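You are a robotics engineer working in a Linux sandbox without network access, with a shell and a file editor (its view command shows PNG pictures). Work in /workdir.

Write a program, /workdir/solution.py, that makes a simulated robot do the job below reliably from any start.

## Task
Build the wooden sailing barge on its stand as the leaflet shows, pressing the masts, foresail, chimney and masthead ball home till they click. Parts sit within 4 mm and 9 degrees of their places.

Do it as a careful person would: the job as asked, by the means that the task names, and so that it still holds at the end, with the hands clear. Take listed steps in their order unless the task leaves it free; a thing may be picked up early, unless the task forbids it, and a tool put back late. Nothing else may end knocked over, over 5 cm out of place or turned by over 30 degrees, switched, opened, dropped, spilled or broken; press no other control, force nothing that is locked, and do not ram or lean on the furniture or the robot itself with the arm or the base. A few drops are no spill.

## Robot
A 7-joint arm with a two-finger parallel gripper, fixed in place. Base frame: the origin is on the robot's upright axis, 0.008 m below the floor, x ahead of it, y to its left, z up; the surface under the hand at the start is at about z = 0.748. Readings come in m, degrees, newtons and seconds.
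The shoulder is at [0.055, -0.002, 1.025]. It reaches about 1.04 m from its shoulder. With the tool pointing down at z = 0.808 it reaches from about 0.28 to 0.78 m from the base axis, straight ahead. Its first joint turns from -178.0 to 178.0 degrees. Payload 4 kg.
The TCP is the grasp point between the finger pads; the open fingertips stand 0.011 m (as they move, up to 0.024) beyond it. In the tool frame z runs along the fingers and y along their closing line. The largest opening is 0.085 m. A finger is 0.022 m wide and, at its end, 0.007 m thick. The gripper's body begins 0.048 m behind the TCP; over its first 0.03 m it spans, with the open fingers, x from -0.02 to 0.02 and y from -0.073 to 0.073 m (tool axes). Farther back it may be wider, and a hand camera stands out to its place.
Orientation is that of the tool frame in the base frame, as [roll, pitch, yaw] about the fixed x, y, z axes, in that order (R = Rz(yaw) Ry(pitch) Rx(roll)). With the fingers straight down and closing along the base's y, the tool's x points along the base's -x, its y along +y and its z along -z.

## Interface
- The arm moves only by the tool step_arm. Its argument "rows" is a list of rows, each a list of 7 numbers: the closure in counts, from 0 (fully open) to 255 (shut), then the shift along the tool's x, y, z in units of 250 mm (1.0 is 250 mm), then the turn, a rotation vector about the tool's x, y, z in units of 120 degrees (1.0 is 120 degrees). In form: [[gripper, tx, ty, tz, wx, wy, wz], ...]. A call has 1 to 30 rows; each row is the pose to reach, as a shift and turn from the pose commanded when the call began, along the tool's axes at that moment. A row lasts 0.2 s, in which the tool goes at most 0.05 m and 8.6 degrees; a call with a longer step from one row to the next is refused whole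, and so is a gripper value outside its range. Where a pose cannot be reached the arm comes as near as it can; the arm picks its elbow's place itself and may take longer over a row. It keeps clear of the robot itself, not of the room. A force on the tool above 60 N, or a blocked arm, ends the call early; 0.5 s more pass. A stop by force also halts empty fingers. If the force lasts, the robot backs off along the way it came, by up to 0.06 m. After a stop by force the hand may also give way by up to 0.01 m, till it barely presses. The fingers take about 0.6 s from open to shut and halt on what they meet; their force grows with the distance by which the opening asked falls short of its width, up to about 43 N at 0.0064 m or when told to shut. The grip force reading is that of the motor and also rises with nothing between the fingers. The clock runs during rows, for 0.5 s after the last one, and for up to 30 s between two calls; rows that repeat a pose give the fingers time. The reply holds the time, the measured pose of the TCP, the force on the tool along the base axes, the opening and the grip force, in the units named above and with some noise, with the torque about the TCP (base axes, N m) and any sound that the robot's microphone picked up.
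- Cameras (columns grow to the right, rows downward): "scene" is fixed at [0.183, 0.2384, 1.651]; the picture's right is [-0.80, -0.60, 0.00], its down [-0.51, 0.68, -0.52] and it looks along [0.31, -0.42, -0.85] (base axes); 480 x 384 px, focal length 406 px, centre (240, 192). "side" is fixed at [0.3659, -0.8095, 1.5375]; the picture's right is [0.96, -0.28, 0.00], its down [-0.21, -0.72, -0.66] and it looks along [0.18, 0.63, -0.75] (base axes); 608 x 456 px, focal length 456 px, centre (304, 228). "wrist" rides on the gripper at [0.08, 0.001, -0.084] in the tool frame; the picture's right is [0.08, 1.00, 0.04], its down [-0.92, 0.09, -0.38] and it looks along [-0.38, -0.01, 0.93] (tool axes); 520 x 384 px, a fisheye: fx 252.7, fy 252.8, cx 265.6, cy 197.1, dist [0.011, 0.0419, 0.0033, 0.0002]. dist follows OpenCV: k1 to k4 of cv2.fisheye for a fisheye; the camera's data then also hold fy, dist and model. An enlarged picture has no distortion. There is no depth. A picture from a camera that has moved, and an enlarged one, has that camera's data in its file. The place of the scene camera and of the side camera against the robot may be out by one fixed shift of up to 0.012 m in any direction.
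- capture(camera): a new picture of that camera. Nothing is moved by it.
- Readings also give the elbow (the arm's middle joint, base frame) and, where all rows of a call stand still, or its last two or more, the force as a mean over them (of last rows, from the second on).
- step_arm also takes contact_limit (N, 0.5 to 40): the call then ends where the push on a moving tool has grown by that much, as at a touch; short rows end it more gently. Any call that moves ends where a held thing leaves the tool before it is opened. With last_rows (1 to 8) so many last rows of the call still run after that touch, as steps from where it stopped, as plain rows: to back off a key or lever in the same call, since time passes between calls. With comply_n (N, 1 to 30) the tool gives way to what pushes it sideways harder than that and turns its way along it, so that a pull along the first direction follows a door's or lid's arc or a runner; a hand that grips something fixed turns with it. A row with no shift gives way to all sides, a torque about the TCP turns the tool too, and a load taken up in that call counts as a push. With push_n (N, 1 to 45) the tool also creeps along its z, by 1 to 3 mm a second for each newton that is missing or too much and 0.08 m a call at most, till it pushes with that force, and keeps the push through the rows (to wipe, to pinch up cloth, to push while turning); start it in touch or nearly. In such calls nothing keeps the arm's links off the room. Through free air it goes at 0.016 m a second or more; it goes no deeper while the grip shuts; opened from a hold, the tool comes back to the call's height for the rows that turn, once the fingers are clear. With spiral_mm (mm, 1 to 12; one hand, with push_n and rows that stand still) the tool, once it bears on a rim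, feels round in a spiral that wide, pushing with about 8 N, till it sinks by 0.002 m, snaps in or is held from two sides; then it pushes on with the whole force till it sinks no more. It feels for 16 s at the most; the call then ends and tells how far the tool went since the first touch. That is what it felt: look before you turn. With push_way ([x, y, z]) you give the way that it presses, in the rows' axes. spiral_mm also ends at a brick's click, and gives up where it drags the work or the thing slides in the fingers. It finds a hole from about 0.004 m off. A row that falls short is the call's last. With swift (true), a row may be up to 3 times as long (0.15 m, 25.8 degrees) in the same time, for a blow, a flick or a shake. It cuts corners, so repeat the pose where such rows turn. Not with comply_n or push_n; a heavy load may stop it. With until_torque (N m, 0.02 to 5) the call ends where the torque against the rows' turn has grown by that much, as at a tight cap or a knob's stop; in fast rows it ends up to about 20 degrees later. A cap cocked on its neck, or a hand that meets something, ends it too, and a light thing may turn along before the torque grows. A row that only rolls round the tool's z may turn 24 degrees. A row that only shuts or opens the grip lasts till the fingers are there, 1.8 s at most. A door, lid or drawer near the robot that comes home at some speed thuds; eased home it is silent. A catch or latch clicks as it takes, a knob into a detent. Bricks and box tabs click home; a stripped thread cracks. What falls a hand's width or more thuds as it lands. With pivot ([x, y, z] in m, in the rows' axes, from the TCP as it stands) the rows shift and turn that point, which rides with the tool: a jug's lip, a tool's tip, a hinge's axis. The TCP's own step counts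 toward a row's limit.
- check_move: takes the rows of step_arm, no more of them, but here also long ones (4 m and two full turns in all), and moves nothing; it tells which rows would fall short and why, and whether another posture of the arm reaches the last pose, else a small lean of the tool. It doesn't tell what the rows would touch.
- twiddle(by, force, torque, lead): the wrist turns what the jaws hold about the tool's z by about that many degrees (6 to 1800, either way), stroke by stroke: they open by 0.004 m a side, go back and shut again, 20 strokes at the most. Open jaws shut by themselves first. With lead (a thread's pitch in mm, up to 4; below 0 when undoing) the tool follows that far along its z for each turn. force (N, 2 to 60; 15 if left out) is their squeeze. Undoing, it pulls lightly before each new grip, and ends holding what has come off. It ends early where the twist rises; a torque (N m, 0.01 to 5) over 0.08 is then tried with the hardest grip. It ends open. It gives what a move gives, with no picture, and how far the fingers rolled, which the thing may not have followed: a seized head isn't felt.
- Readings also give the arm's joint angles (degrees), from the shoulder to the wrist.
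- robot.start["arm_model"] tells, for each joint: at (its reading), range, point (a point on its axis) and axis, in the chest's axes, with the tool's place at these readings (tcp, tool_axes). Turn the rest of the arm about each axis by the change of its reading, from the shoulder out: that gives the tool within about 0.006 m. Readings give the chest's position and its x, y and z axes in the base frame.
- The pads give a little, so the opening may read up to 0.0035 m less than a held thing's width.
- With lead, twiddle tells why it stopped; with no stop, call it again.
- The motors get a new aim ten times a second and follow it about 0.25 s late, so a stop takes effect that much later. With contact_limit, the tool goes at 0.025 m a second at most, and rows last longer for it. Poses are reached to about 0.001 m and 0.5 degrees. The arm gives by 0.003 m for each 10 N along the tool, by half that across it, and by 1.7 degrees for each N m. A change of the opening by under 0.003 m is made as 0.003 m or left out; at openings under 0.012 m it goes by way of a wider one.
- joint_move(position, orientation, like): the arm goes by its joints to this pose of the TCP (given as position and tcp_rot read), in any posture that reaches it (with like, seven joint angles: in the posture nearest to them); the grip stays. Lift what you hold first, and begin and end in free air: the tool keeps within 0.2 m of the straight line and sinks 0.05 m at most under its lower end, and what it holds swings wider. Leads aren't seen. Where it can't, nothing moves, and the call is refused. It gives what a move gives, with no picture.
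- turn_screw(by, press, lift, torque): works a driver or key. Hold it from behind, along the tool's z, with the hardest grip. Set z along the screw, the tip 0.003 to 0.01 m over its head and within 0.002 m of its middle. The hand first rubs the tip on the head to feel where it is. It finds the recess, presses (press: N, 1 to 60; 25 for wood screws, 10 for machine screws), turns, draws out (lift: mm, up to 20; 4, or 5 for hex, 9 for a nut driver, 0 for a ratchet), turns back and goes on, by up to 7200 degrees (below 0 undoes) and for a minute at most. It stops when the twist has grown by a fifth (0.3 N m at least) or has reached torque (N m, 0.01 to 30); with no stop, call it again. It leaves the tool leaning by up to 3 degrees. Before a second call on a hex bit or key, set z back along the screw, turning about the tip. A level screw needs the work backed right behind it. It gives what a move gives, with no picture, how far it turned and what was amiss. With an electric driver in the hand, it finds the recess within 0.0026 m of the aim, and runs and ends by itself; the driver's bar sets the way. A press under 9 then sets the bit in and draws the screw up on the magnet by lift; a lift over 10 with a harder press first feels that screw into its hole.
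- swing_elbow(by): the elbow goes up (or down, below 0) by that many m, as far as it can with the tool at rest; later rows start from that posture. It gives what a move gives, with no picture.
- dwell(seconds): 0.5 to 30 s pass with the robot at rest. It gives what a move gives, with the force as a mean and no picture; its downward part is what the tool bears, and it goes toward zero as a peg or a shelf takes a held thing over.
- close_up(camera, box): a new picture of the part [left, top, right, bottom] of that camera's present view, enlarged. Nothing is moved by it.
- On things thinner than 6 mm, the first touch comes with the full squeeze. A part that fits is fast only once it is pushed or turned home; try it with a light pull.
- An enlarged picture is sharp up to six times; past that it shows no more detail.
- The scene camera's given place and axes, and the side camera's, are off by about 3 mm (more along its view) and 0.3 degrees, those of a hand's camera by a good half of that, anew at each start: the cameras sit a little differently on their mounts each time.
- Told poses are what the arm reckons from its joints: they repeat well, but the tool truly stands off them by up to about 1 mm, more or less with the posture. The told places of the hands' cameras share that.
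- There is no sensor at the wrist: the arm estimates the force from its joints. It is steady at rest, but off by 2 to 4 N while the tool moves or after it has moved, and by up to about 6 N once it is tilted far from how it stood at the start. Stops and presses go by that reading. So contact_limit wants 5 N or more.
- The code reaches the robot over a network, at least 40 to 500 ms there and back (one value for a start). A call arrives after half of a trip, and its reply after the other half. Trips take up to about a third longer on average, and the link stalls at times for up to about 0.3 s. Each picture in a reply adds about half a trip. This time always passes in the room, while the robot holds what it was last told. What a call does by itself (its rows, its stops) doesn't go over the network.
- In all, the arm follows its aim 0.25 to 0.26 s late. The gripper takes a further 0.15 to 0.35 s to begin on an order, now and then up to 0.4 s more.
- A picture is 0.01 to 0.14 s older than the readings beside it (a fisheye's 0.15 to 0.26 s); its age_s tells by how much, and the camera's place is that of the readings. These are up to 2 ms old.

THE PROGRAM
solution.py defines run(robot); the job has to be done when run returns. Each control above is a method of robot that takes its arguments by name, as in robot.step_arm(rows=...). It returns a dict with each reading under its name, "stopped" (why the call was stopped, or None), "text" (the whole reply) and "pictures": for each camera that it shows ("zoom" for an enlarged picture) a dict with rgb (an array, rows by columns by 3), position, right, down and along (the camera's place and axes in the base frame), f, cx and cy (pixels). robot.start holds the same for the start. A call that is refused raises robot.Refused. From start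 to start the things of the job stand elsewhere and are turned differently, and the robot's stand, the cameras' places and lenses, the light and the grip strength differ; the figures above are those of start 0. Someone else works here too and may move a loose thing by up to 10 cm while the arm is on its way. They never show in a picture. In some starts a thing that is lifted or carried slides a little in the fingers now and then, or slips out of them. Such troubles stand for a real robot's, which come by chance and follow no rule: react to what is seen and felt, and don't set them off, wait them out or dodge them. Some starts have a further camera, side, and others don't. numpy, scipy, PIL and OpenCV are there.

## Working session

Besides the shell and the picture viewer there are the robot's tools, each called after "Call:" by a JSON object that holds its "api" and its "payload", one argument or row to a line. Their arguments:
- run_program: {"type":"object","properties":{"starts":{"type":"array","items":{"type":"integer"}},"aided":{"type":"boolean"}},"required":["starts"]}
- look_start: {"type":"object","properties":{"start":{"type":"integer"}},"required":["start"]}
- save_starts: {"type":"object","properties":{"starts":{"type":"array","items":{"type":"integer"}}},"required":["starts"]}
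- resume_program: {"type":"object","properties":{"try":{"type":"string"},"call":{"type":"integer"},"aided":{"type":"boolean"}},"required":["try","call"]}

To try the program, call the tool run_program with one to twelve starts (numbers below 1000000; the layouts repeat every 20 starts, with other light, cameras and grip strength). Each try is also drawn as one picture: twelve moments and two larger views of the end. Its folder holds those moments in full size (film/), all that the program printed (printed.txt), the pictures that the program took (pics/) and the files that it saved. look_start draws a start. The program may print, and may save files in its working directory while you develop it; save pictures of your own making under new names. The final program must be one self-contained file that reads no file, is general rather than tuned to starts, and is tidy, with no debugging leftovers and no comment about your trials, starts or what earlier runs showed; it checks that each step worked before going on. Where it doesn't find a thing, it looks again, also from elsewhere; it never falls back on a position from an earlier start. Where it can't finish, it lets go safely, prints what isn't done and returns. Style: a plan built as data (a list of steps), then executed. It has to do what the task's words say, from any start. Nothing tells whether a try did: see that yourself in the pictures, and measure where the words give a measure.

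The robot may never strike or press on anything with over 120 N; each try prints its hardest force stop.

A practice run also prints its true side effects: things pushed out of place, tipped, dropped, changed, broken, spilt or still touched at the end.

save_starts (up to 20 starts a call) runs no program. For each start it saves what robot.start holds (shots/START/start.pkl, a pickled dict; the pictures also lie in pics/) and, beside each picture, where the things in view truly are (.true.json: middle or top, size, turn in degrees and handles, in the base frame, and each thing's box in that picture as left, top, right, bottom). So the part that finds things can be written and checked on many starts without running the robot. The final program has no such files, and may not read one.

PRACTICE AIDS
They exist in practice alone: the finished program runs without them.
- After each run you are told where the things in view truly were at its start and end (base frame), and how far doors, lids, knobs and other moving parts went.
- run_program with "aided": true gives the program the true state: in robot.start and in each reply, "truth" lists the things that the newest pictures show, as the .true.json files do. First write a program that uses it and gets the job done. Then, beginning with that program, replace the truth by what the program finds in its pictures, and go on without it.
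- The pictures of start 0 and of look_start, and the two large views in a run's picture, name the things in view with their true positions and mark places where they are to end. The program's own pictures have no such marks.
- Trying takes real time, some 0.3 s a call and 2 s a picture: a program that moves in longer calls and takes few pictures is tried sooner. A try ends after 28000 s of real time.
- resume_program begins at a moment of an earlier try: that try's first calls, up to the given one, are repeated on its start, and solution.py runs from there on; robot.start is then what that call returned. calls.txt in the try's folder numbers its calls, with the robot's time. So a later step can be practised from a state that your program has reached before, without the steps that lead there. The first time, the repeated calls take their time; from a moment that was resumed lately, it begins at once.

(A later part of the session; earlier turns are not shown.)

```bash
cd /workdir && cat src/f_spot.py
```

```text
# ---------------------------------------------------------------- telling the parts in pictures

# Ranges of hue, saturation and brightness.
COLOURS = {
    "red": ((-25, 19), (0.5, 1), (0.1, 1)),
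    "orange": ((-12, 30), (0.45, 1), (0.1, 1)),
    "rust": ((-20, 25), (0.35, 1), (0.1, 1)),
    "wood": ((11, 50), (0.3, 1), (0.12, 1)),
    "ochre": ((19, 58), (0.4, 1), (0.12, 1)),
    "green": ((75, 168), (0.17, 1), (0.08, 1)),
    "blue": ((205, 255), (0.35, 1), (0.08, 1)),
    "white": ((-60, 300), (0, 0.28), (0.35, 1)),
    "black": ((-60, 300), (0, 0.4), (0, 0.38)),
}
SURE, LIKELY = 0.65, 0.42

Blob = namedtuple("Blob", "mask middle radius")


def likeness(rgb, colour):
    """How well pixels pass for one of the kit's colours, from 0 to 1."""
    if colour == "striped":
        return np.maximum(likeness(rgb, "orange"), likeness(rgb, "white"))
    hsv = cv2.cvtColor(np.float32(rgb).reshape(1, -1, 3) / 255, cv2.COLOR_RGB2HSV).reshape(np.shape(rgb))
    hsv[..., 0] = (hsv[..., 0] + 60) % 360 - 60
    low, high = np.transpose(COLOURS[colour])
    return np.clip(1 + np.minimum(hsv - low, high - hsv) / (10, 0.12, 0.1), 0, 1).prod(-1)


def colour_support(shape, T, views, blockers=()):
    """The share of a shape's visible skin that has the right colour in the pictures."""
    found = [np.zeros(1)]
    for view in views:
        eye = apply(inverse(T), view.eye)
        index = np.flatnonzero((unit(eye - shape.skin) * shape.normals).sum(1) > 0.4)
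        index = index[::len(index) // 150 + 1]
        index = index[~shape.hides(shape.skin[index], eye) & in_sight(apply(T, shape.skin[index]), view, blockers)]
        rgb = view.pick(view.smooth, view.project(apply(T, shape.skin[index])))
        found += [likeness(rgb[shape.colours[index] == colour], colour) for colour in set(shape.colours[index])]
    return float(np.concatenate(found).mean())


def agreement(shape, T, views, blockers=()):
    return edge_support(shape, T, views, blockers) * min(1.0, 0.3 + colour_support(shape, T, views, blockers))


def buried(shape, T, blockers):
    """The share of a shape's top and sides that would lie within other things."""
    inner = apply(T, (shape.skin - 2 * shape.normals)[shape.normals @ T[2, :3] > -0.5][::5])
    return sum(other.contains(apply(inverse(at), inner)).mean() for other, at in blockers)


def alike(name, T):
    """All the poses in which a part looks the same as in this one; for a round part, the first has its y level."""
    if KIT[name].turns == ROUND and abs(T[2, 2]) < 0.9:
        T = T @ pose(rotation=turn(Z, np.degrees(np.arctan2(T[2, 1], T[2, 0]))))
    return np.array([T @ pose(rotation=turn(Z, 360 * k / KIT[name].turns)) for k in range(KIT[name].turns)])


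@functools.lru_cache(maxsize=None)
def balanced_corners(name):
    """A part's corners as seen from its centre of mass."""
    shape = Shape(KIT[name].pieces)
    grid = shape.middle + np.stack(np.meshgrid(*[np.linspace(-0.5, 0.5, 30)] * 3), -1).reshape(-1, 3) * np.ptp(shape.corners, 0)
    return shape.corners - (grid[shape.contains(grid)].mean(0) if shape.walls else shape.middle)


def topples_to(name, up):
    """Which direction of a part ends upwards, when it is let go on a level top with the given one upwards."""
    corners = balanced_corners(name)
    for _ in range(400):
        foot = corners[(corners @ up).argmin()]
        up = unit(up + 0.015 * unit(foot - foot @ up * up))
    return up


@functools.lru_cache(maxsize=None)
def rest_turns(name):
    """The rotations in which a part can lie on a level top, the steadiest first."""
    if KIT[name].pieces[0].kind == "ring":
        return [np.eye(3)]
    corners, stands, rests = balanced_corners(name), [], []
    for face in np.unique(ConvexHull(corners).equations.round(4), axis=0):
        rotation = turn_onto(-face[:3], Z)
        lying = corners @ rotation.T
        foot = cv2.convexHull(np.float32(lying[lying[:, 2] < lying[:, 2].min() + 0.2, :2]))
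        stands.append((cv2.pointPolygonTest(foot, (0, 0), True), rotation))
    for margin, rotation in sorted(stands, key=lambda stand: -stand[0]):
        turns = alike(name, pose(rotation=rotation))[:, :3, :3]
        if margin > -0.4 and all(angle(turns[:, 2], rest[2]).min() > 20 for rest in rests):
            rests.append(turns[0])
    return rests[:3] if KIT[name].turns == ROUND else rests


def yaw_span(name, rest):
    """Over how many degrees a lying part has to be turned before it looks the same again."""
    return 360 / KIT[name].turns if abs(rest[2, 2]) > 0.99 else 360


def find_blobs(bench, view, known, within=None):
    """Masks round the clear edges that belong neither to the board nor to a known thing."""
    zoom = view.zoom_at(view.on_level(view.size / 2, bench.water))
    ground = view.on_level(np.indices(view.size).T, bench.water)
    hue = cv2.cvtColor(view.smooth, cv2.COLOR_RGB2HSV)[..., 0]
    outside = bench.off_board(ground)
    afloat = outside < -RIM
    sample = hue[afloat & is_water(view.smooth)]
    water = afloat & (abs(hue - (np.median(sample) if len(sample) else 0)) < 17)
    disc = cv2.getStructuringElement(cv2.MORPH_ELLIPSE, (2 * int(1.5 * zoom) + 1,) * 2)
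    explained = cv2.erode(np.uint8(water), disc) | view.covered | np.uint8(~bench.in_bounds(ground))
    for inset, z in ((0, TABLE), (0, WATER), (RIM, WATER)):
        rim = oblong(*np.add(BOARD, (inset, -inset, inset, -inset)))
        rim = np.linspace(rim, np.roll(rim, -1, 0), 30, axis=1).reshape(-1, 2)
        cv2.polylines(explained, [np.int32(view.project(bench.at(at_height(rim, z))))], True, 1, int(4.5 * zoom))
    for thing in known:
        view.paint(explained, [apply(thing.pose, solid) for solid in thing.shape.solids[thing is bench.board:]], 2.5 * zoom)
    edges = (cv2.Canny(np.uint8(view.smooth), 25, 55, L2gradient=True) > 0) & (explained == 0)
    if within is not None:
        edges &= within
    near, across_rim = (cv2.dilate(np.uint8(edges), disc, iterations=steps) for steps in (2, 7))
    count, labels = cv2.connectedComponents(near | across_rim & (abs(outside + RIM / 2) < RIM))
    pixels, owners = np.argwhere(edges)[:, ::-1], labels[edges]
    blobs = []
    for label in np.flatnonzero(np.bincount(owners, minlength=count) > 25 * zoom):
        outline = cv2.convexHull(np.int32(pixels[owners == label]))
        middle, radius = cv2.minEnclosingCircle(outline)
        if min(cv2.minAreaRect(outline)[1]) > 5.5 * zoom:
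            mask = cv2.dilate(cv2.fillConvexPoly(np.zeros_like(explained), outline, 1), disc) > 0
            blobs.append(Blob(mask, view.on_level(middle, bench.water + 8), radius / zoom))
    return blobs


def guesses(bench, chart, blob, name):
    """Rough poses in which a part may lie with its middle in a blob, the likeliest first."""
    view, shape = chart.view, bench.shapes[name]
    zoom = view.zoom_at(blob.middle)
    stride = max(2, int(1.7 * zoom))
    mask = blob.mask[::stride, ::stride]
    tones, counts = np.unique(shape.colours, return_counts=True)
    tinted = mask * likeness(view.smooth[::stride, ::stride], tones[counts.argmax()].replace("striped", "orange"))
    if blob.radius < 0.5 * shape.radius or tinted.sum() * (stride / zoom) ** 2 < 4 * shape.radius:
        return []
    width = int(min(shape.radius, 20) * 1.4 * zoom / stride)
    count, groups = cv2.connectedComponents(np.uint8(mask & (cv2.blur(tinted, (width, width)) > 0.1)))
    found = []
    for group, rest in itertools.product(range(1, count), rest_turns(name)):
        pixels = np.argwhere(groups == group)[:, ::-1] * stride
        spot = view.on_level(pixels.mean(0), bench.water)
        places = view.on_level(pixels, spot[2] - bench.height(spot) - ((shape.corners - shape.middle) @ rest[2]).min())
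        middle = places.mean(0)
        turns = [turn(Z, yaw) @ rest for yaw in np.arange(0, yaw_span(name, rest), np.clip(330 / shape.radius, 5, 15))]
        trials = foremost([best_shift([chart], shape, pose(middle - R @ shape.middle, R), places - middle) for R in turns])
        found += trials[:1] + [trial for trial in trials if apart(trial[1], trials[0][1])[1] > 40][:1]
    found = [(score * min(1.0, 0.4 + colour_support(shape, T, [view])), T) for score, T in found]
    return [T for score, T in foremost(found, 5) if score > 0.35]


def leaned(charts, shape, T):
    """The tilted pose near a rough one that suits some pictures best."""
    tilts = Rotation.from_rotvec(list(itertools.product(range(-18, 19, 9), range(-18, 19, 9), (-5, 0, 5))), degrees=True)
    middle, rises = apply(T, shape.middle), (0,) if len(charts) == 1 else (-5, 0, 5)
    shifts = np.concatenate([level_shifts(9, 1.5) + rise * Z for rise in rises])
    return foremost([best_shift(charts, shape, turned_about(T, middle, tilt), shifts) for tilt in tilts.as_matrix()])[0][1]


def showing(views, shape, T):
    """The pictures that show most of a shape."""
    return [view for view in views if view.shows(view.project(apply(T, shape.cloud))).mean() > 0.65]


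def fit_lying(bench, name, T, views, blockers):
    """Fits a loose part so that it rests on the board or the table, level unless leaning fits better."""
    shape = bench.shapes[name]
    views = showing(views, shape, T)[:3]
    if not views:
        return Thing(name, shape, T)

    def settled(T, tilt):
        for reaches in ((3.0, 2.0), (1.5, 0.8)):
            sight = apply(T, shape.middle) - views[0].eye
            T = shifted(T, -sight / sight[2] * bench.height(apply(T, shape.cloud)).min())
            T = fit_pose(shape, T, views, trust((10, 10, 0.1 + tilt / 15), (tilt, tilt, 15)), reaches, blockers=blockers)
        afloat = abs(bench.height(apply(T, shape.cloud)).min())
        return Thing(name, shape, T, agreement(shape, T, views, blockers) - 0.02 * afloat - buried(shape, T, blockers))

    ups = np.concatenate([alike(name, pose(rotation=rest))[:, 2, :3] for rest in rest_turns(name)]) @ T[:3, :3].T
    level = settled(turned_about(T, apply(T, shape.middle), turn_onto(ups[ups[:, 2].argmax()], Z)), 0.2)
    leaning = settled(fit_pose(shape, T, views, trust(8, 12), (4.0, 3.0), blockers=blockers), 10)
    on_edge = abs(bench.off_board(leaning.cloud())).min() < 2
    leaning.score -= 0.02 if on_edge else 0.06
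    return max(level, leaning, key=lambda part: part.score)


def overlap(a, b):
    """The larger share of either thing that lies in the other's place, seen from above."""
    if np.linalg.norm(a.middle() - b.middle()) > a.shape.radius + b.shape.radius:
        return 0.0
    clouds = [a.cloud()[:, :2], b.cloud()[:, :2]]
    return max((cKDTree(one).query(other)[0] < 2).mean() for one, other in (clouds, clouds[::-1]))


def explain(bench, chart, blob, names, known, views, depth=3):
    """Every likely reading of a blob as a part, and of what is left of it beside the best reading."""
    blockers = [(thing.shape, thing.pose) for thing in known]
    rough = [(name, T) for name in names for T in guesses(bench, chart, blob, name)]
    parts = [fit_lying(bench, name, T, views, blockers) for name, T in rough]
    if all(part.score < SURE + 0.1 for part in parts):
        for name, T in [rough[k] for k in np.argsort([-part.score for part in parts])[:6]]:
            parts.append(fit_lying(bench, name, leaned([chart], bench.shapes[name], T), views, blockers))
    parts = sorted((part for part in parts if part.score > LIKELY), key=lambda part: -part.score)
    if parts and depth and blob.radius > 15:
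        known = known + parts[:1]
        for rest in find_blobs(bench, chart.view, known, blob.mask):
            parts += explain(bench, chart, rest, names, known, views, depth - 1)
    return parts


def choose_readings(parts, names):
    """The best readings that do not contradict each other, each name at most as often as it is listed."""
    found, wanted = [], list(names)
    for part in sorted(parts, key=lambda part: -part.score):
        if part.name in wanted and all(overlap(part, other) < 0.5 for other in found):
            wanted.remove(part.name)
            found.append(part)
    return found
```

```bash
cd /workdir && cat src/j_build.py
```

```text
# ---------------------------------------------------------------- finding loose parts

TILES = [(x * way, y) for y, way in ((50, 1), (-130, -1), (-310, 1)) for x in (345, 115, -115, -345)]


def search(hand, places, slope=0.0, least=LIKELY):
    """Looks down on one place after another, till every part is accounted for."""
    bench, axes = hand.bench, hand.bench.board.pose[:3, :3]
    names, known = bench.missing(), bench.things()
    readings, views, found = [], [], []
    for place in places:
        square_on = hand.polar(pose(place, axes @ turn(Z, 90) @ DOWNWARD))[5]
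        try:
            wide = hand.look(place, 150, 370, axes @ (slope, 0, -1), square_on)
        except Trouble:
            continue
        for blob in find_blobs(bench, wide, known + [part for part in found if part.score > SURE]):
            view = hand.zoom(blob.middle, max(60.0, blob.radius + 25))
            chart = EdgeChart(view, 2.0 * view.zoom_at(blob.middle))
            for close in find_blobs(bench, view, known):
                if np.linalg.norm(close.middle - blob.middle) < max(blob.radius, close.radius):
                    readings += explain(bench, chart, close, sorted(set(names)), known, [view] + views)
        views.append(wide)
        found = choose_readings(readings, names)
        if sum(part.score > SURE for part in found) == len(names):
            break
    bench.parts += [part for part in found if part.score > least]
    LOG('search', *['%s %.2f %s %d %s;' % (p.name[:9], p.score, bench.local(p.middle()).round(), angle(p.pose[:3, 2], Z), TRUTH(p)) for p in found], 'missing', bench.missing())  # DEV


def survey(hand):
    """Looks afresh for all the parts that lie on the table."""
    bench = hand.bench
    bench.parts = [part for part in bench.parts if part.seated_by or upheld(bench, part)]
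    search(hand, bench.at(at_height(TILES, WATER)))


def search_boat(hand, step, x, least):
    """Looks from two sides at a stretch of the boat, for a step's part that has dropped onto its seat or the deck."""
    bench, name = hand.bench, step.part
    shape, hull, blockers = bench.shapes[name], bench.hull.pose, bench.blockers()
    place = apply(hull, (x, 0, shape.radius / 2))
    views = [hand.look(place, 70 + shape.radius, 300, hull[:3, :3] @ sight, 0) for sight in ((-0.25, 0, -1), (0.25, 0.5, -1))]
    for view, twin in itertools.product(views, bench.boat()):
        if twin.name == name:
            view.paint(view.covered, [twin.cloud()])
    charts = [EdgeChart(view, 2.0 * view.zoom_at(place)) for view in views]
    rests = rest_turns(name) + [np.eye(3)] * all(rest[2, 2] < 0.99 for rest in rest_turns(name))
    turns = [turn(Z, yaw) @ rest for rest in rests for yaw in np.arange(0, yaw_span(name, rest), 10)]
    trials, shifts = [], level_shifts(30, 2.5)
    for R, along, across, level in itertools.product(turns, (-30, 30), (-30, 30), (-12, 0, 12, 24)):
        lying = pose((x + along, across, level - ((shape.corners - shape.middle) @ R[2]).min()), R) @ pose(-shape.middle)
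        trials.append(best_shift(charts, shape, hull @ lying, shifts, 60))
    trials = [(score * min(1.0, 0.3 + colour_support(shape, T, views)), T) for score, T in foremost(trials, 200)]
    readings = []
    for T in [bench.seat(step)] + [leaned(charts, shape, T) for _, T in foremost(trials, 16)]:
        T = fit_pose(shape, T, views, trust(8, 15), (4.0, 3.0, 2.0, 1.2, 0.8), blockers=blockers)
        readings.append(Thing(name, shape, T, agreement(shape, T, views, blockers) - buried(shape, T, blockers)))
    best = max(readings, key=lambda part: part.score)  # DEV
    LOG('search boat', x, name, best.score, apply(inverse(hull), best.middle()), best.pose[2, :3]); SHOW('boat', views, best)  # DEV
    bench.parts += choose_readings([part for part in readings if part.score > least], [name])


def locate(hand, step):
    """A loose part for a step; if none is known, the table and the boat are searched again, also from other sides."""
    bench, name = hand.bench, step.part
    for offset, slope, least in (((0, 0), 0, SURE), ((60, -60), 0.4, 0.56), ((-60, 40), -0.4, 0.48)):
        if not bench.loose(name):
            places = [bench.last_loss, *bench.at(at_height(np.add(TILES, offset), WATER))]
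            search(hand, sorted(places, key=lambda place: np.linalg.norm(place - bench.last_loss)), slope, least)
        for x in sorted((-110, 0, 110), key=lambda x: abs(x - bench.local(bench.last_loss)[0])):
            if not bench.loose(name):
                search_boat(hand, step, x + offset[0] / 3, least)
    if not bench.loose(name):
        raise Lost("it is not to be found")
    return max(bench.loose(name), key=lambda part: (upheld(bench, part), part.score))


def upheld(bench, part):
    """Whether a part is on the boat or in a holder, rather than lying on the board or the table."""
    return bench.height(part.cloud()).min() > 6 or (part.name in HOLDERS and part.pose[2, 2] > 0.97)


def fit_upheld(bench, part, chart, views):
    """Readings of a part that is in a holder or on the boat; a mast most likely stands on its holder's bottom."""
    shape, blockers = part.shape, bench.blockers(part)
    starts = [(part.pose, 0.7, 0.0), (best_shift([chart], shape, part.pose, np.arange(-14, 15)[:, None] * Z, 200)[1], 3.0, 0.04)]
    if part.name in HOLDERS and part.pose[2, 3] < bench.water + 20:
        starts = [(shifted(part.pose, (bench.water - part.pose[2, 3]) * Z), 0.15, 0.0), (starts[1][0], 3.0, 0.12)]
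    for start, play, doubt in starts:
        for T in (start, best_shift([chart], shape, start, level_shifts(24, 1.5), 200)[1]):
            T = fit_pose(shape, T, views, trust((3, 3, play), 3), (5.0, 3.0, 1.5, 0.8), pivot=np.zeros(3), blockers=blockers)
            yield Thing(part.name, shape, T, agreement(shape, T, views, blockers) - doubt)


def recognise(bench, part, views):
    """Fits a loose part afresh to close pictures; it may turn out to lie otherwise than was thought."""
    chart = EdgeChart(views[0], 2.0 * views[0].zoom_at(part.middle()))
    readings = list(fit_upheld(bench, part, chart, views)) if upheld(bench, part) else []
    if all(reading.score < LIKELY for reading in readings):
        readings.append(fit_lying(bench, part.name, part.pose, views, bench.blockers(part)))
        for blob in find_blobs(bench, views[0], bench.things(part)):
            if np.linalg.norm(blob.middle - part.middle()) < blob.radius + 25:
                readings += explain(bench, chart, blob, [part.name], bench.things(part), views, 0)
    best = max(readings, key=lambda reading: reading.score)
    LOG('recognise', part.name, len(views), 'score', best.score, 'moved', best.middle() - part.middle(), 'axis %.1f' % angle(best.pose[:3, 2], part.pose[:3, 2]), 'up', best.pose[2, :3], 'other', max([0.] + [r.score for r in readings if angle(r.pose[:3, 2], best.pose[:3, 2]) > 20]), 'vs truth', TRUTH(best))  # DEV
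    SHOW('recognise', views, best)  # DEV
    if best.score < LIKELY:
        bench.forget(part)
        raise Trouble("it is no longer where it was")
    part.pose, part.score = best.pose, best.score
    holder = bench.holders.get(part.name)
    if holder is not None and apart(part.pose, holder)[0] < 30 and part.pose[2, 2] > 0.99:
        holder[:2, 3] = part.pose[:2, 3]


# ---------------------------------------------------------------- taking and putting down

def approach(hand, part, seat, later):
    """Looks at a part from two sides and ends with the hand just short of it; returns the move to make."""
    half = min(part.shape.radius + 18, 85)
    hand.set_fingers(FULL_OPENING)
    bore, outward = part.pose[:3, 2] * (X + Y), unit((part.middle() - hand.shoulder) * (X + Y))
    slope = 0.5 * outward if np.linalg.norm(bore) < 0.8 else 0.7 * bore * np.sign(bore @ outward)
    aside = hand.look(part.middle(), half, 150 + half, slope - Z)
    recognise(hand.bench, part, [aside])
    move, _ = plan_move(hand, part, seat, later=later)
    for _ in range(3):
        hand.travel(move.start @ move.grasp @ pose((0, 0, -STANDOFF)))
        recognise(hand.bench, part, [hand.zoom(part.middle(), half), aside])
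        move, _ = plan_move(hand, part, seat, move.start @ move.grasp, later)
        shift, swing = apart(move.start @ move.grasp @ pose((0, 0, -STANDOFF)), hand.aim)
        if shift < 15 and swing < 20:
            return move
    hand.travel(move.start @ move.grasp @ pose((0, 0, -STANDOFF)))
    return move


def point_at(hand, move):
    """Shuts the fingers where there is room for that, and brings them gently to a move's start."""
    tool = move.start @ move.grasp
    LOG('point', move.cost, hand.polar(tool).round(), apply(move.grasp, (0, 0, fingertip(0))).round(), 'shift', (inverse(hand.bench.board.pose) @ (move.goal - move.start))[:3, 3].round())  # DEV
    jaws, obstacles = np.array([[(-20, 20), (-50, 50), (-50, fingertip(0))]]), hand.bench.obstacles()
    clear = hand.aim
    while gap(clear, jaws, obstacles) < 8:
        clear = clear @ pose((0, 0, -5))
    hand.travel(clear)
    hand.set_fingers(0)
    hand.travel(tool @ pose((0, 0, -25)))
    hand.touch_down(shifted(tool, -1.0 * Z), 3.0)


def nudge(hand, part):
    """Pushes a lying part some way towards open ground, or draws it with the fingertips on its top."""
    move = plan_nudge(hand, part)
    point_at(hand, move)
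    if apply(hand.tool, box_corners(finger_boxes(0)))[..., 2].min() > part.cloud()[:, 2].min() + 4.5:
        hand.press([6], hand.tool[2, 3] - 8)
    origin = hand.tool
    hand.move(shifted(hand.aim, (move.goal - move.start)[:3, 3]), 4, contact_limit=8)
    part.pose = shifted(part.pose, 0.85 * (hand.tool - origin)[:3, 3] * (X + Y))
    hand.move(hand.aim @ pose((0, 0, -STANDOFF)), 8)


def close_on(hand, move):
    """Goes the last bit of the way to a move's grasp and shuts the fingers."""
    tool = move.start @ move.grasp
    hand.set_fingers(move.opening)
    hand.move(tool @ pose((0, 0, -30)))
    if not hand.touch_down(tool, 2.0):
        hand.move(tool @ pose((0, 0, -STANDOFF)))
        raise Trouble("the fingers met something on their way")
    hand.set_fingers(0)
    if abs(hand.opening + 0.4 - move.width) > min(3.0, 0.6 * move.width):
        let_go(hand, move.opening)
        raise Trouble("the fingers did not close on it squarely")


def lifts_boat(hand):
    """Whether the hull under a part that has just been lifted shows better raised along with it than in its place."""
    hull, part = hand.bench.hull, hand.held
    if gap(hull.pose, hull.shape.boxes, part.cloud(), 50) > 45 or part.middle()[2] < hull.pose[2, 3]:
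        return False
    views, blockers = [hand.zoom(part.middle(), 90)], hand.bench.blockers(hull, hand.bench.board)
    fits = [fit_pose(hull.shape, shifted(hull.pose, rise * Z), views, trust((1, 1, 0.1 + rise / 5), 0.1 + rise / 4), (2, 1.2, 0.6),
                     pivot=apply(inverse(hull.pose), part.middle()), most=2000, blockers=blockers) for rise in (0, 6, 9, 12)]
    staying, *raised = (edge_support(hull.shape, T, views, blockers) for T in fits)
    LOG('lifts boat?', staying, *raised)  # DEV
    return max(raised) > max(staying + 0.2, 0.55)


def take(hand, part, seat, later=None):
    try:
        move = approach(hand, part, seat, later)
    except Cramped:
        homes = [seat, hand.bench.holders.get(part.name, seat)]
        if part.pose[2, 2] < 0.9 or all(np.linalg.norm((part.pose - home)[:2, 3]) > 5 for home in homes):
            nudge(hand, part)
        raise
    LOG('take', part.name, 'cost', move.cost, 'width', move.width, 'opening', move.opening, 'polar', hand.polar(move.start @ move.grasp).round(), 'put', hand.polar(move.goal @ move.grasp).round(), 'axis', move.grasp[:3, 1].round(1), 'tip', apply(move.grasp, (0, 0, fingertip(move.width))).round())  # DEV
    close_on(hand, move)
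    hold = inverse(hand.tool) @ move.start
    pinch = apply(hold @ move.grasp, (0, 0, fingertip(move.width) - 6))
    hold = turned_about(hold, pinch, turn_onto(hold[:3, :3] @ move.grasp[:3, 1], Y))
    hand.held, hand.width = part, move.width
    hand.hold = hand.taken = shifted(hold, -pinch[1] * Y)
    low = hand.aim
    hand.move(shifted(low, 2 * HOVER * Z), 6)
    if hand.force[2] < -8 or lifts_boat(hand):
        hand.move(low, 6)
        let_go(hand, move.opening)
        hand.bench.forget(part)
        raise Trouble("what the fingers took is not loose")
    hand.move(shifted(low, max(LIFT, KIT[part.name].lead + HOVER) * Z), 12)
    check_hold(hand, hand.zoom(part.middle(), min(part.shape.radius + 12, 70)))


def check_hold(hand, view):
    """Measures how the part sits in the fingers, where it may have slid."""
    part, axes, pinch = hand.held, hand.tool[:3, :3], hand.pinch()
    shape, before = part.shape, hand.tool @ hand.taken
    views = [view] if hand.scene_mount is None else [view, hand.watch(part.middle(), shape.radius + 45)]
    pivot, blockers = apply(inverse(before), pinch), hand.bench.blockers(part)
    sway = 40 / max(shape.radius, 20)
    firm = trust((0.7, 0.4, 0.7), (0.5, sway, 0.5), axes) + trust((99, 99, 0.1), 99, turn_onto(Z, pinch - view.eye))
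    fits = [fit_pose(shape, before, views, firm, reaches, pivot=pivot, blockers=blockers) for reaches in ((1, 0.6), (2.5, 1.2, 0.6))]
    score, T = max(((edge_support(shape, T, views, blockers), T) for T in fits), key=lambda fit: fit[0])
    first = [round(edge_support(shape, T, [v], blockers), 2) for v in views], [len(getattr(match_edges(shape, T, v, 0.6, 300, blockers), 'miss', ())) for v in views]  # DEV
    if score < 0.8:
        charts = [EdgeChart(view, 1.2 * view.zoom_at(pinch)) for view in views]
        slides = np.array(list(itertools.product(np.arange(-8, 9), [0], np.arange(-4, 13)))) @ axes.T
        trials = [best_shift(charts, shape, turned_about(before, pinch, turn(axes[:, 1], swing)), slides)
                  for swing in np.arange(-42, 43, 3 * sway)]
        score += 0.04
        for _, rough in foremost(trials, 5) + [(score, T)]:
            fit = fit_pose(shape, rough, views, trust((5, 0.5, 5), (0.7, 15, 0.7), axes), (2.0, 1.5, 1.0, 0.6),
                           anchor=before, pivot=pivot, blockers=blockers)
            support = edge_support(shape, fit, views, blockers) - apart(fit, before)[1] / 400
            if support > score:
                score, T, hand.taken = support, fit, inverse(hand.tool) @ fit
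    LOG('hold', part.name, *first, score, 'slid', (apply(T, pivot) - pinch) @ axes, 'turned', turn_vector(T[:3, :3] @ before[:3, :3].T) @ axes, 'vs truth', TRUTH(Thing(part.name, shape, T)))  # DEV
    SHOW('hold', views, Thing(part.name, shape, T, score))  # DEV
    if edge_support(shape, T, [view], blockers) < 0.35:
        raise Trouble("it does not sit in the fingers as it should")
    part.pose, hand.hold = T, inverse(hand.tool) @ T


def let_go(hand, opening):
    hand.held = None
    hand.set_fingers(opening)
    hand.move(hand.aim @ pose((0, 0, -STANDOFF)), 15)


def insert(hand, goal, feel, rise=0.0):
    """Slides the held part down to a seat, feeling round for the way in if asked; lifts it again if it is not in."""
    part, tool = hand.held, goal @ inverse(hand.hold)
    lead = KIT[part.name].lead - rise
    enough = goal[2, 3] + min(0.55 * lead, 6.0)
    hand.clicked = False
    hand.move(shifted(tool, -1.5 * Z), 3.0, contact_limit=6)
    if not hand.clicked and (part.pose - goal)[2, 3] > 4:
        hand.touch_down(shifted(tool, -1.5 * Z), 4.0)
        if feel and not hand.clicked and part.pose[2, 3] > enough:
            hand.press([9], tool[2, 3], spiral_mm=3)
            hand.touch_down(shifted(hand.aim, ((tool - hand.aim)[2, 3] - 1.5) * Z), 4.0)
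        if part.name in HOLDERS and part.pose[2, 3] < enough:
            check_hold(hand, hand.zoom(part.middle(), 70))
    LOG('insert', hand.held.name, 'off', (hand.tool - tool)[:3, 3])  # DEV
    if hand.clicked or part.pose[2, 3] < enough:
        return True
    hand.move(shifted(hand.aim, max(lead + 2 * HOVER - (part.pose - goal)[2, 3], HOVER) * Z), 8)
    return False


def put_down(hand, move):
    tool = move.goal @ inverse(hand.hold)
    hand.travel(shifted(tool, (LIFT + HOVER) * Z))
    if hand.held.name in HOLDERS and move.goal[2, 2] > 0.99:
        check_hold(hand, hand.zoom(hand.held.middle(), 70))
        hand.travel(shifted(move.goal, (LIFT + HOVER) * Z) @ inverse(hand.hold))
        if not insert(hand, move.goal, True, shortfall(hand.bench, hand.held.name, move.goal)):
            raise Trouble("it does not go into its holder")
    else:
        hand.touch_down(shifted(tool, -2 * Z), 3.5)
    roomy = hand.bench.room(hand.tool, finger_boxes(move.release + 24), hand.bench.obstacles()) > 1.5
    let_go(hand, move.release + 24 * (roomy and hand.held.name not in HOLDERS))


def free_hand(hand):
    """Puts down whatever is still held: in its holder, on a face that it can rest on, or else just as it hangs."""
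    part = hand.held
    if not part:
        return
    for stops in (stopovers(hand, part), lying_poses(hand, part, [part.pose[:3, :3]])):
        move = hand.held and cheapest([Reach(hand, part, np.concatenate([alike(part.name, T) for T in stops]))])
        if move:
            with contextlib.suppress(Trouble):
                put_down(hand, move)
    if hand.held:
        raise Lost("it cannot be put down")


# ---------------------------------------------------------------- seating

PRESSES = (11, 15, 20, 25, 31, 38, 45, 45, 45)


def track_boat(hand, step, view):
    """Shifts the boat to where a picture shows a step's host; tells whether it does show near its last place."""
    bench = hand.bench
    host, place, axes = bench.host(step), np.multiply(step.place, bench.scale), bench.hull.pose[:3, :3]
    prior = trust((2, 1, 0.03), (0.03, 0.03, 0.15) if host is bench.hull else 0.5, axes)
    blockers = bench.blockers(host, bench.board)
    fits = []
    for slide in (0, -2.5, 2.5):
        T = fit_pose(host.shape, shifted(host.pose, slide * axes[:, 0]), [view], prior, (2.0, 1.2, 0.6), host.pose, place,
                     2000, blockers)
        fits.append((edge_support(host.shape, T, [view], blockers) - 0.03 * abs(slide), T))
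    support, T = max(fits, key=lambda fit: fit[0])
    shift = (apply(T, place) - apply(host.pose, place)) * (X + Y)
    LOG('host', host.name, np.array([f[0] for f in fits]), shift, 'boat', bench.local(bench.hull.pose[:3, 3] + shift))  # DEV
    if support < 0.55:
        return False
    for thing in bench.boat():
        thing.pose = shifted(thing.pose, shift)
    return True


def line_up(hand, step, variant):
    """Brings the held part just over its seat, by sight; before one that clicks, those that it shuts in are checked."""
    bench, part = hand.bench, hand.held
    above = pose((0, 0, KIT[step.part].lead * bench.scale + HOVER)) @ variant

    def picture():
        return hand.zoom(part.pose[:3, 3] - HOVER * Z, np.clip(part.shape.radius + 15, 38, 58))

    def in_order():
        views = [hand.zoom(part.pose[:3, 3], 150)] if step.clicks else []
        return not any(is_amiss(bench, other, views) for other in bench.boat()[1:])

    for looked_round in (False, True):
        hand.travel(shifted(bench.seat(step) @ above, 2 * HOVER * Z) @ inverse(hand.hold))
        view = picture()
        if (track_boat(hand, step, view) and in_order()) or looked_round:
            break
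        look_over(hand)
        if bench.due()[0] is not step:
            raise Trouble("an earlier part has left its seat")
    for _ in range(4):
        check_hold(hand, view)
        LOG('line_up', part.pose[:3, 3] - (bench.seat(step) @ above)[:3, 3], apart(bench.seat(step) @ above, part.pose)[1])  # DEV
        if max(apart(bench.seat(step) @ above, part.pose)) < 1.5:
            return
        hand.move(bench.seat(step) @ above @ inverse(hand.hold), contact_limit=8)
        view = picture()
        track_boat(hand, step, view)


def is_near(T, seat, step):
    """Whether a pose is as near a step's seat as the play of the peg allows, or as a part stands before its click."""
    shift, swing = apart(T, seat)
    return shift < 2.5 + 3 * step.clicks and swing < 8


def sits(hand, part, step, variant):
    """Whether a part shows on its seat; in doubt it is looked at from a second side."""
    bench, shape = hand.bench, part.shape
    half = min(shape.radius + 25, 85)
    views = [hand.zoom(part.middle(), half)]
    while True:
        if not track_boat(hand, step, views[-1]) and len(views) == 1:
            find_boat_again(hand)
        seat, blockers = bench.seat(step) @ variant, bench.blockers(part)
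        prior = trust((0.3, 0.3, 3) if len(views) == 1 else 3, 3)
        starts = [seat, part.pose, shifted(seat, 5 * Z)] + [seat @ pose(rotation=turn(Z, yaw)) for yaw in (-6, -3, 3, 6)]
        fits = [fit_pose(shape, T, views, prior, (1.2, 0.8) if T is seat else (3, 1.5, 0.8), seat, np.zeros(3), blockers=blockers)
                for T in starts]
        part.pose = max(fits, key=lambda T: agreement(shape, T, views, blockers) - apart(T, seat)[0] / 100)
        part.score = agreement(shape, part.pose, views, blockers)
        LOG('inspect', part.name, len(views), part.score, (inverse(seat) @ part.pose)[:3, 3], turn_vector((inverse(seat) @ part.pose)[:3, :3]))  # DEV
        SHOW('inspect', views[::-1], part)  # DEV
        if part.score > LIKELY and is_near(part.pose, seat, step):
            part.pose = seat
            return True
        if len(views) > 1:
            return False
        aslant = np.sign((views[0].eye - part.middle()) @ bench.hull.pose[:3, 0]) * 0.4
        views.append(hand.look(part.middle(), half, 150 + half, bench.hull.pose[:3, :3] @ (aslant, 0.9, -1)))


def grip_in_place(hand, part):
    """Shuts the fingers on a part that is on the boat, by preference on its axis; returns the move."""
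    reach = Reach(hand, part, alike(part.name, part.pose), grasps_of(part.name, hand.bench.scale))
    reach.costs += np.linalg.norm((reach.tools[..., :2, :] @ (0, 0, fingertip(0) - 6, 1) - part.pose[:2, 3]), axis=-1) / 5
    move = cheapest([reach])
    if move is None:
        raise Trouble("there is no room to grasp it")
    LOG('regrip', part.name, move.cost, hand.polar(move.start @ move.grasp).round(), 'tip', apply(move.grasp, (0, 0, fingertip(move.width))).round())  # DEV
    hand.travel(move.start @ move.grasp @ pose((0, 0, -STANDOFF)))
    close_on(hand, move)
    return move


def touch_top(hand, part):
    """Sets the shut fingertips on the top of a part that is on the boat; returns the tool's height with the part home."""
    move = cheapest([Reach(hand, part, part.pose[None], pushes_of(part.shape))])
    if move is None:
        raise Trouble("there is no room for the fingers over it")
    point_at(hand, move)
    hand.touch_down(shifted(hand.aim, -3.5 * Z), 8.0)
    return (move.start @ move.grasp)[2, 3] - PUSH_GAP


def press_top(hand, part, foot=None):
    hand.press(PRESSES, touch_top(hand, part) - 4, foot)
    hand.move(shifted(hand.aim, 4 * HOVER * Z), 8)


def rock_top(hand, part):
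    press_top(hand, part, part.pose)


def rock_in_grip(hand, part):
    move = grip_in_place(hand, part)
    hand.press(PRESSES, hand.tool[2, 3] - 9, part.pose)
    let_go(hand, move.opening)


def press_briefly(hand, part):
    """Beyond the stand's ends a steady push tips the boat: short pushes, each a little deeper, are over before it does."""
    touch_top(hand, part)
    top = hand.tool
    for depth in (8, 10, 12, 14, 16, 18, 20, 22):
        hand.move(shifted(top, 4 * HOVER * Z))
        hand.follow([shifted(top, height * Z) for height in (-depth, -8, 0, 4 * HOVER)])
        LOG('inspect brief', depth, hand.clicked, hand.stopped)  # DEV
        if hand.clicked or hand.stopped:
            break
    hand.move(shifted(top, 4 * HOVER * Z))


def make_fast(hand, part, step, variant):
    """Checks that a part that has been let go is on its seat, and presses it in one way after another till it clicks."""
    overhangs = abs(step.place[0]) > STAND
    ways = [press_top] + ([press_briefly] * overhangs + [rock_in_grip, rock_top]) * 2
    while True:
        if not sits(hand, part, step, variant) and not hand.clicked:
            raise Trouble("it did not stay on its seat")
        if hand.clicked or not step.clicks:
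            return
        if not ways:
            raise Trouble("it does not click home")
        ways.pop(0)(hand, part)
        hand.set_fingers(FULL_OPENING)


def straighten(hand, mast, step):
    """Pressing can shift the boat on the board: takes it by a mast that is home, and shifts it back."""
    bench = hand.bench

    def astray():
        return (mast.pose[:3, 3] - bench.at(step.place)) * (X + Y)

    for _ in range(2):
        LOG('astray', astray())  # DEV
        if np.linalg.norm(astray()) < 2.5:
            return
        move = grip_in_place(hand, mast)
        hand.move(shifted(hand.aim, -astray()), 1.5, contact_limit=15)
        let_go(hand, move.opening)
        hand.set_fingers(FULL_OPENING)
        find_boat_again(hand)


# ---------------------------------------------------------------- working through the plan

def in_the_way(later, part, step):
    """Whether a loose part lies where the growing boat would cover it or shut it in."""
    bench = later.bench
    x, y, _ = bench.local(part.cloud()).T
    if upheld(bench, part) or y.max() < -130:
        return False
    if ((x > -225) & (x < 185) & (y > -62)).any():
        return True
    try:
        return plan_move(later, part, bench.seat(step))[0].cost > 8
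    except Trouble:
        return True


def set_aside(hand, step):
    """Takes a step's part out of the boat's way, if it lies there."""
    later = copy.copy(hand)
    later.bench = hand.bench.foreseen(step)
    part = next((part for part in hand.bench.loose(step.part) if in_the_way(later, part, step)), None)
    if part:
        take(hand, part, hand.bench.seat(step), later)
        put_down(hand, plan_move(hand, part, hand.bench.seat(step), later=later)[0])
    return True


def bring_to_seat(hand, part, step):
    """Puts a part on its seat and tells which way round, or else puts it down for a new grasp and returns None."""
    bench = hand.bench
    take(hand, part, bench.seat(step))
    for feel in (False, False, True):
        move, final = plan_move(hand, part, bench.seat(step))
        if not final:
            return put_down(hand, move)
        offset = inverse(bench.seat(step)) @ move.goal
        variant = pose(rotation=offset[:3, :3])
        line_up(hand, step, variant)
        if insert(hand, bench.seat(step) @ offset, feel, offset[2, 3]):
            break
    else:
        raise Trouble("it does not go onto its seat")
    if step.clicks and not hand.clicked:
        on_axis = np.linalg.norm((hand.pinch() - part.pose[:3, 3])[:2]) < 10
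        hand.press(PRESSES if on_axis else PRESSES[:1], (bench.seat(step) @ variant @ inverse(hand.hold))[2, 3] - 3)
    let_go(hand, move.release)
    hand.set_fingers(FULL_OPENING)
    return variant


def fit_part(hand, step):
    """One go at a step; tells whether the part is seated. One that has dropped right onto its seat is left there."""
    bench, part = hand.bench, locate(hand, step)
    variant = next((way for way in alike(part.name, np.eye(4)) if is_near(part.pose, bench.seat(step) @ way, step)), None)
    if variant is None:
        variant = bring_to_seat(hand, part, step)
    else:
        hand.look(part.middle(), 60, 150 + part.shape.radius, bench.hull.pose[:3, :3] @ (0.3, 0.4, -1))
    if variant is None:
        return False
    make_fast(hand, part, step, variant)
    part.pose, part.seated_by, hand.clicked = bench.seat(step) @ variant, step, False
    with contextlib.suppress(Trouble, hand.robot.Refused):
        if part.name in HOLDERS:
            straighten(hand, part, step)
        if step.clicks:
            look_over(hand)
    return True


def carry_out(hand, action, step):
    """Repeats an action till it has worked or an earlier step is due again; looks afresh when it keeps failing."""
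    failures, surveyed, due = 0, 0, hand.bench.due()
    for _ in range(24):
        try:
            free_hand(hand)
            if failures >= surveyed + 3:
                find_boat_again(hand)
                survey(hand)
                surveyed = failures
            if hand.bench.due() != due or action(hand, step):
                return
        except Lost:
            raise
        except (Trouble, hand.robot.Refused) as trouble:
            LOG('TROUBLE', step.part, trouble); print('TROUBLE', step.part, trouble)  # DEV
            failures += 1
            if failures > 11:
                raise Lost(trouble) from trouble
    raise Lost("no grasp leads to its seat")


def build(hand):
    find_hull(hand)
    measure_scene_camera(hand)
    DEVINIT(hand)  # DEV
    survey(hand)
    for step in PLAN:
        with contextlib.suppress(Lost):
            carry_out(hand, set_aside, step)
    for _ in range(2 * len(PLAN)):
        if not hand.bench.due():
            return
        LOG('STEP', hand.bench.due()[0].part)  # DEV
        carry_out(hand, fit_part, hand.bench.due()[0])
    raise Lost("parts keep leaving their seats")


def run(robot):
    hand = Hand(robot)
    try:
        build(hand)
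        print("The barge is built.")
    except (Trouble, robot.Refused) as trouble:
        left = [step.part for step in (hand.bench.due() if hand.bench else PLAN)]
        print("Stopped: %s. Not done: %s." % (trouble, ", ".join(left)))
    if hand.bench:
        with contextlib.suppress(Trouble, robot.Refused):
            free_hand(hand)
            hand.travel(hand.rest())
```

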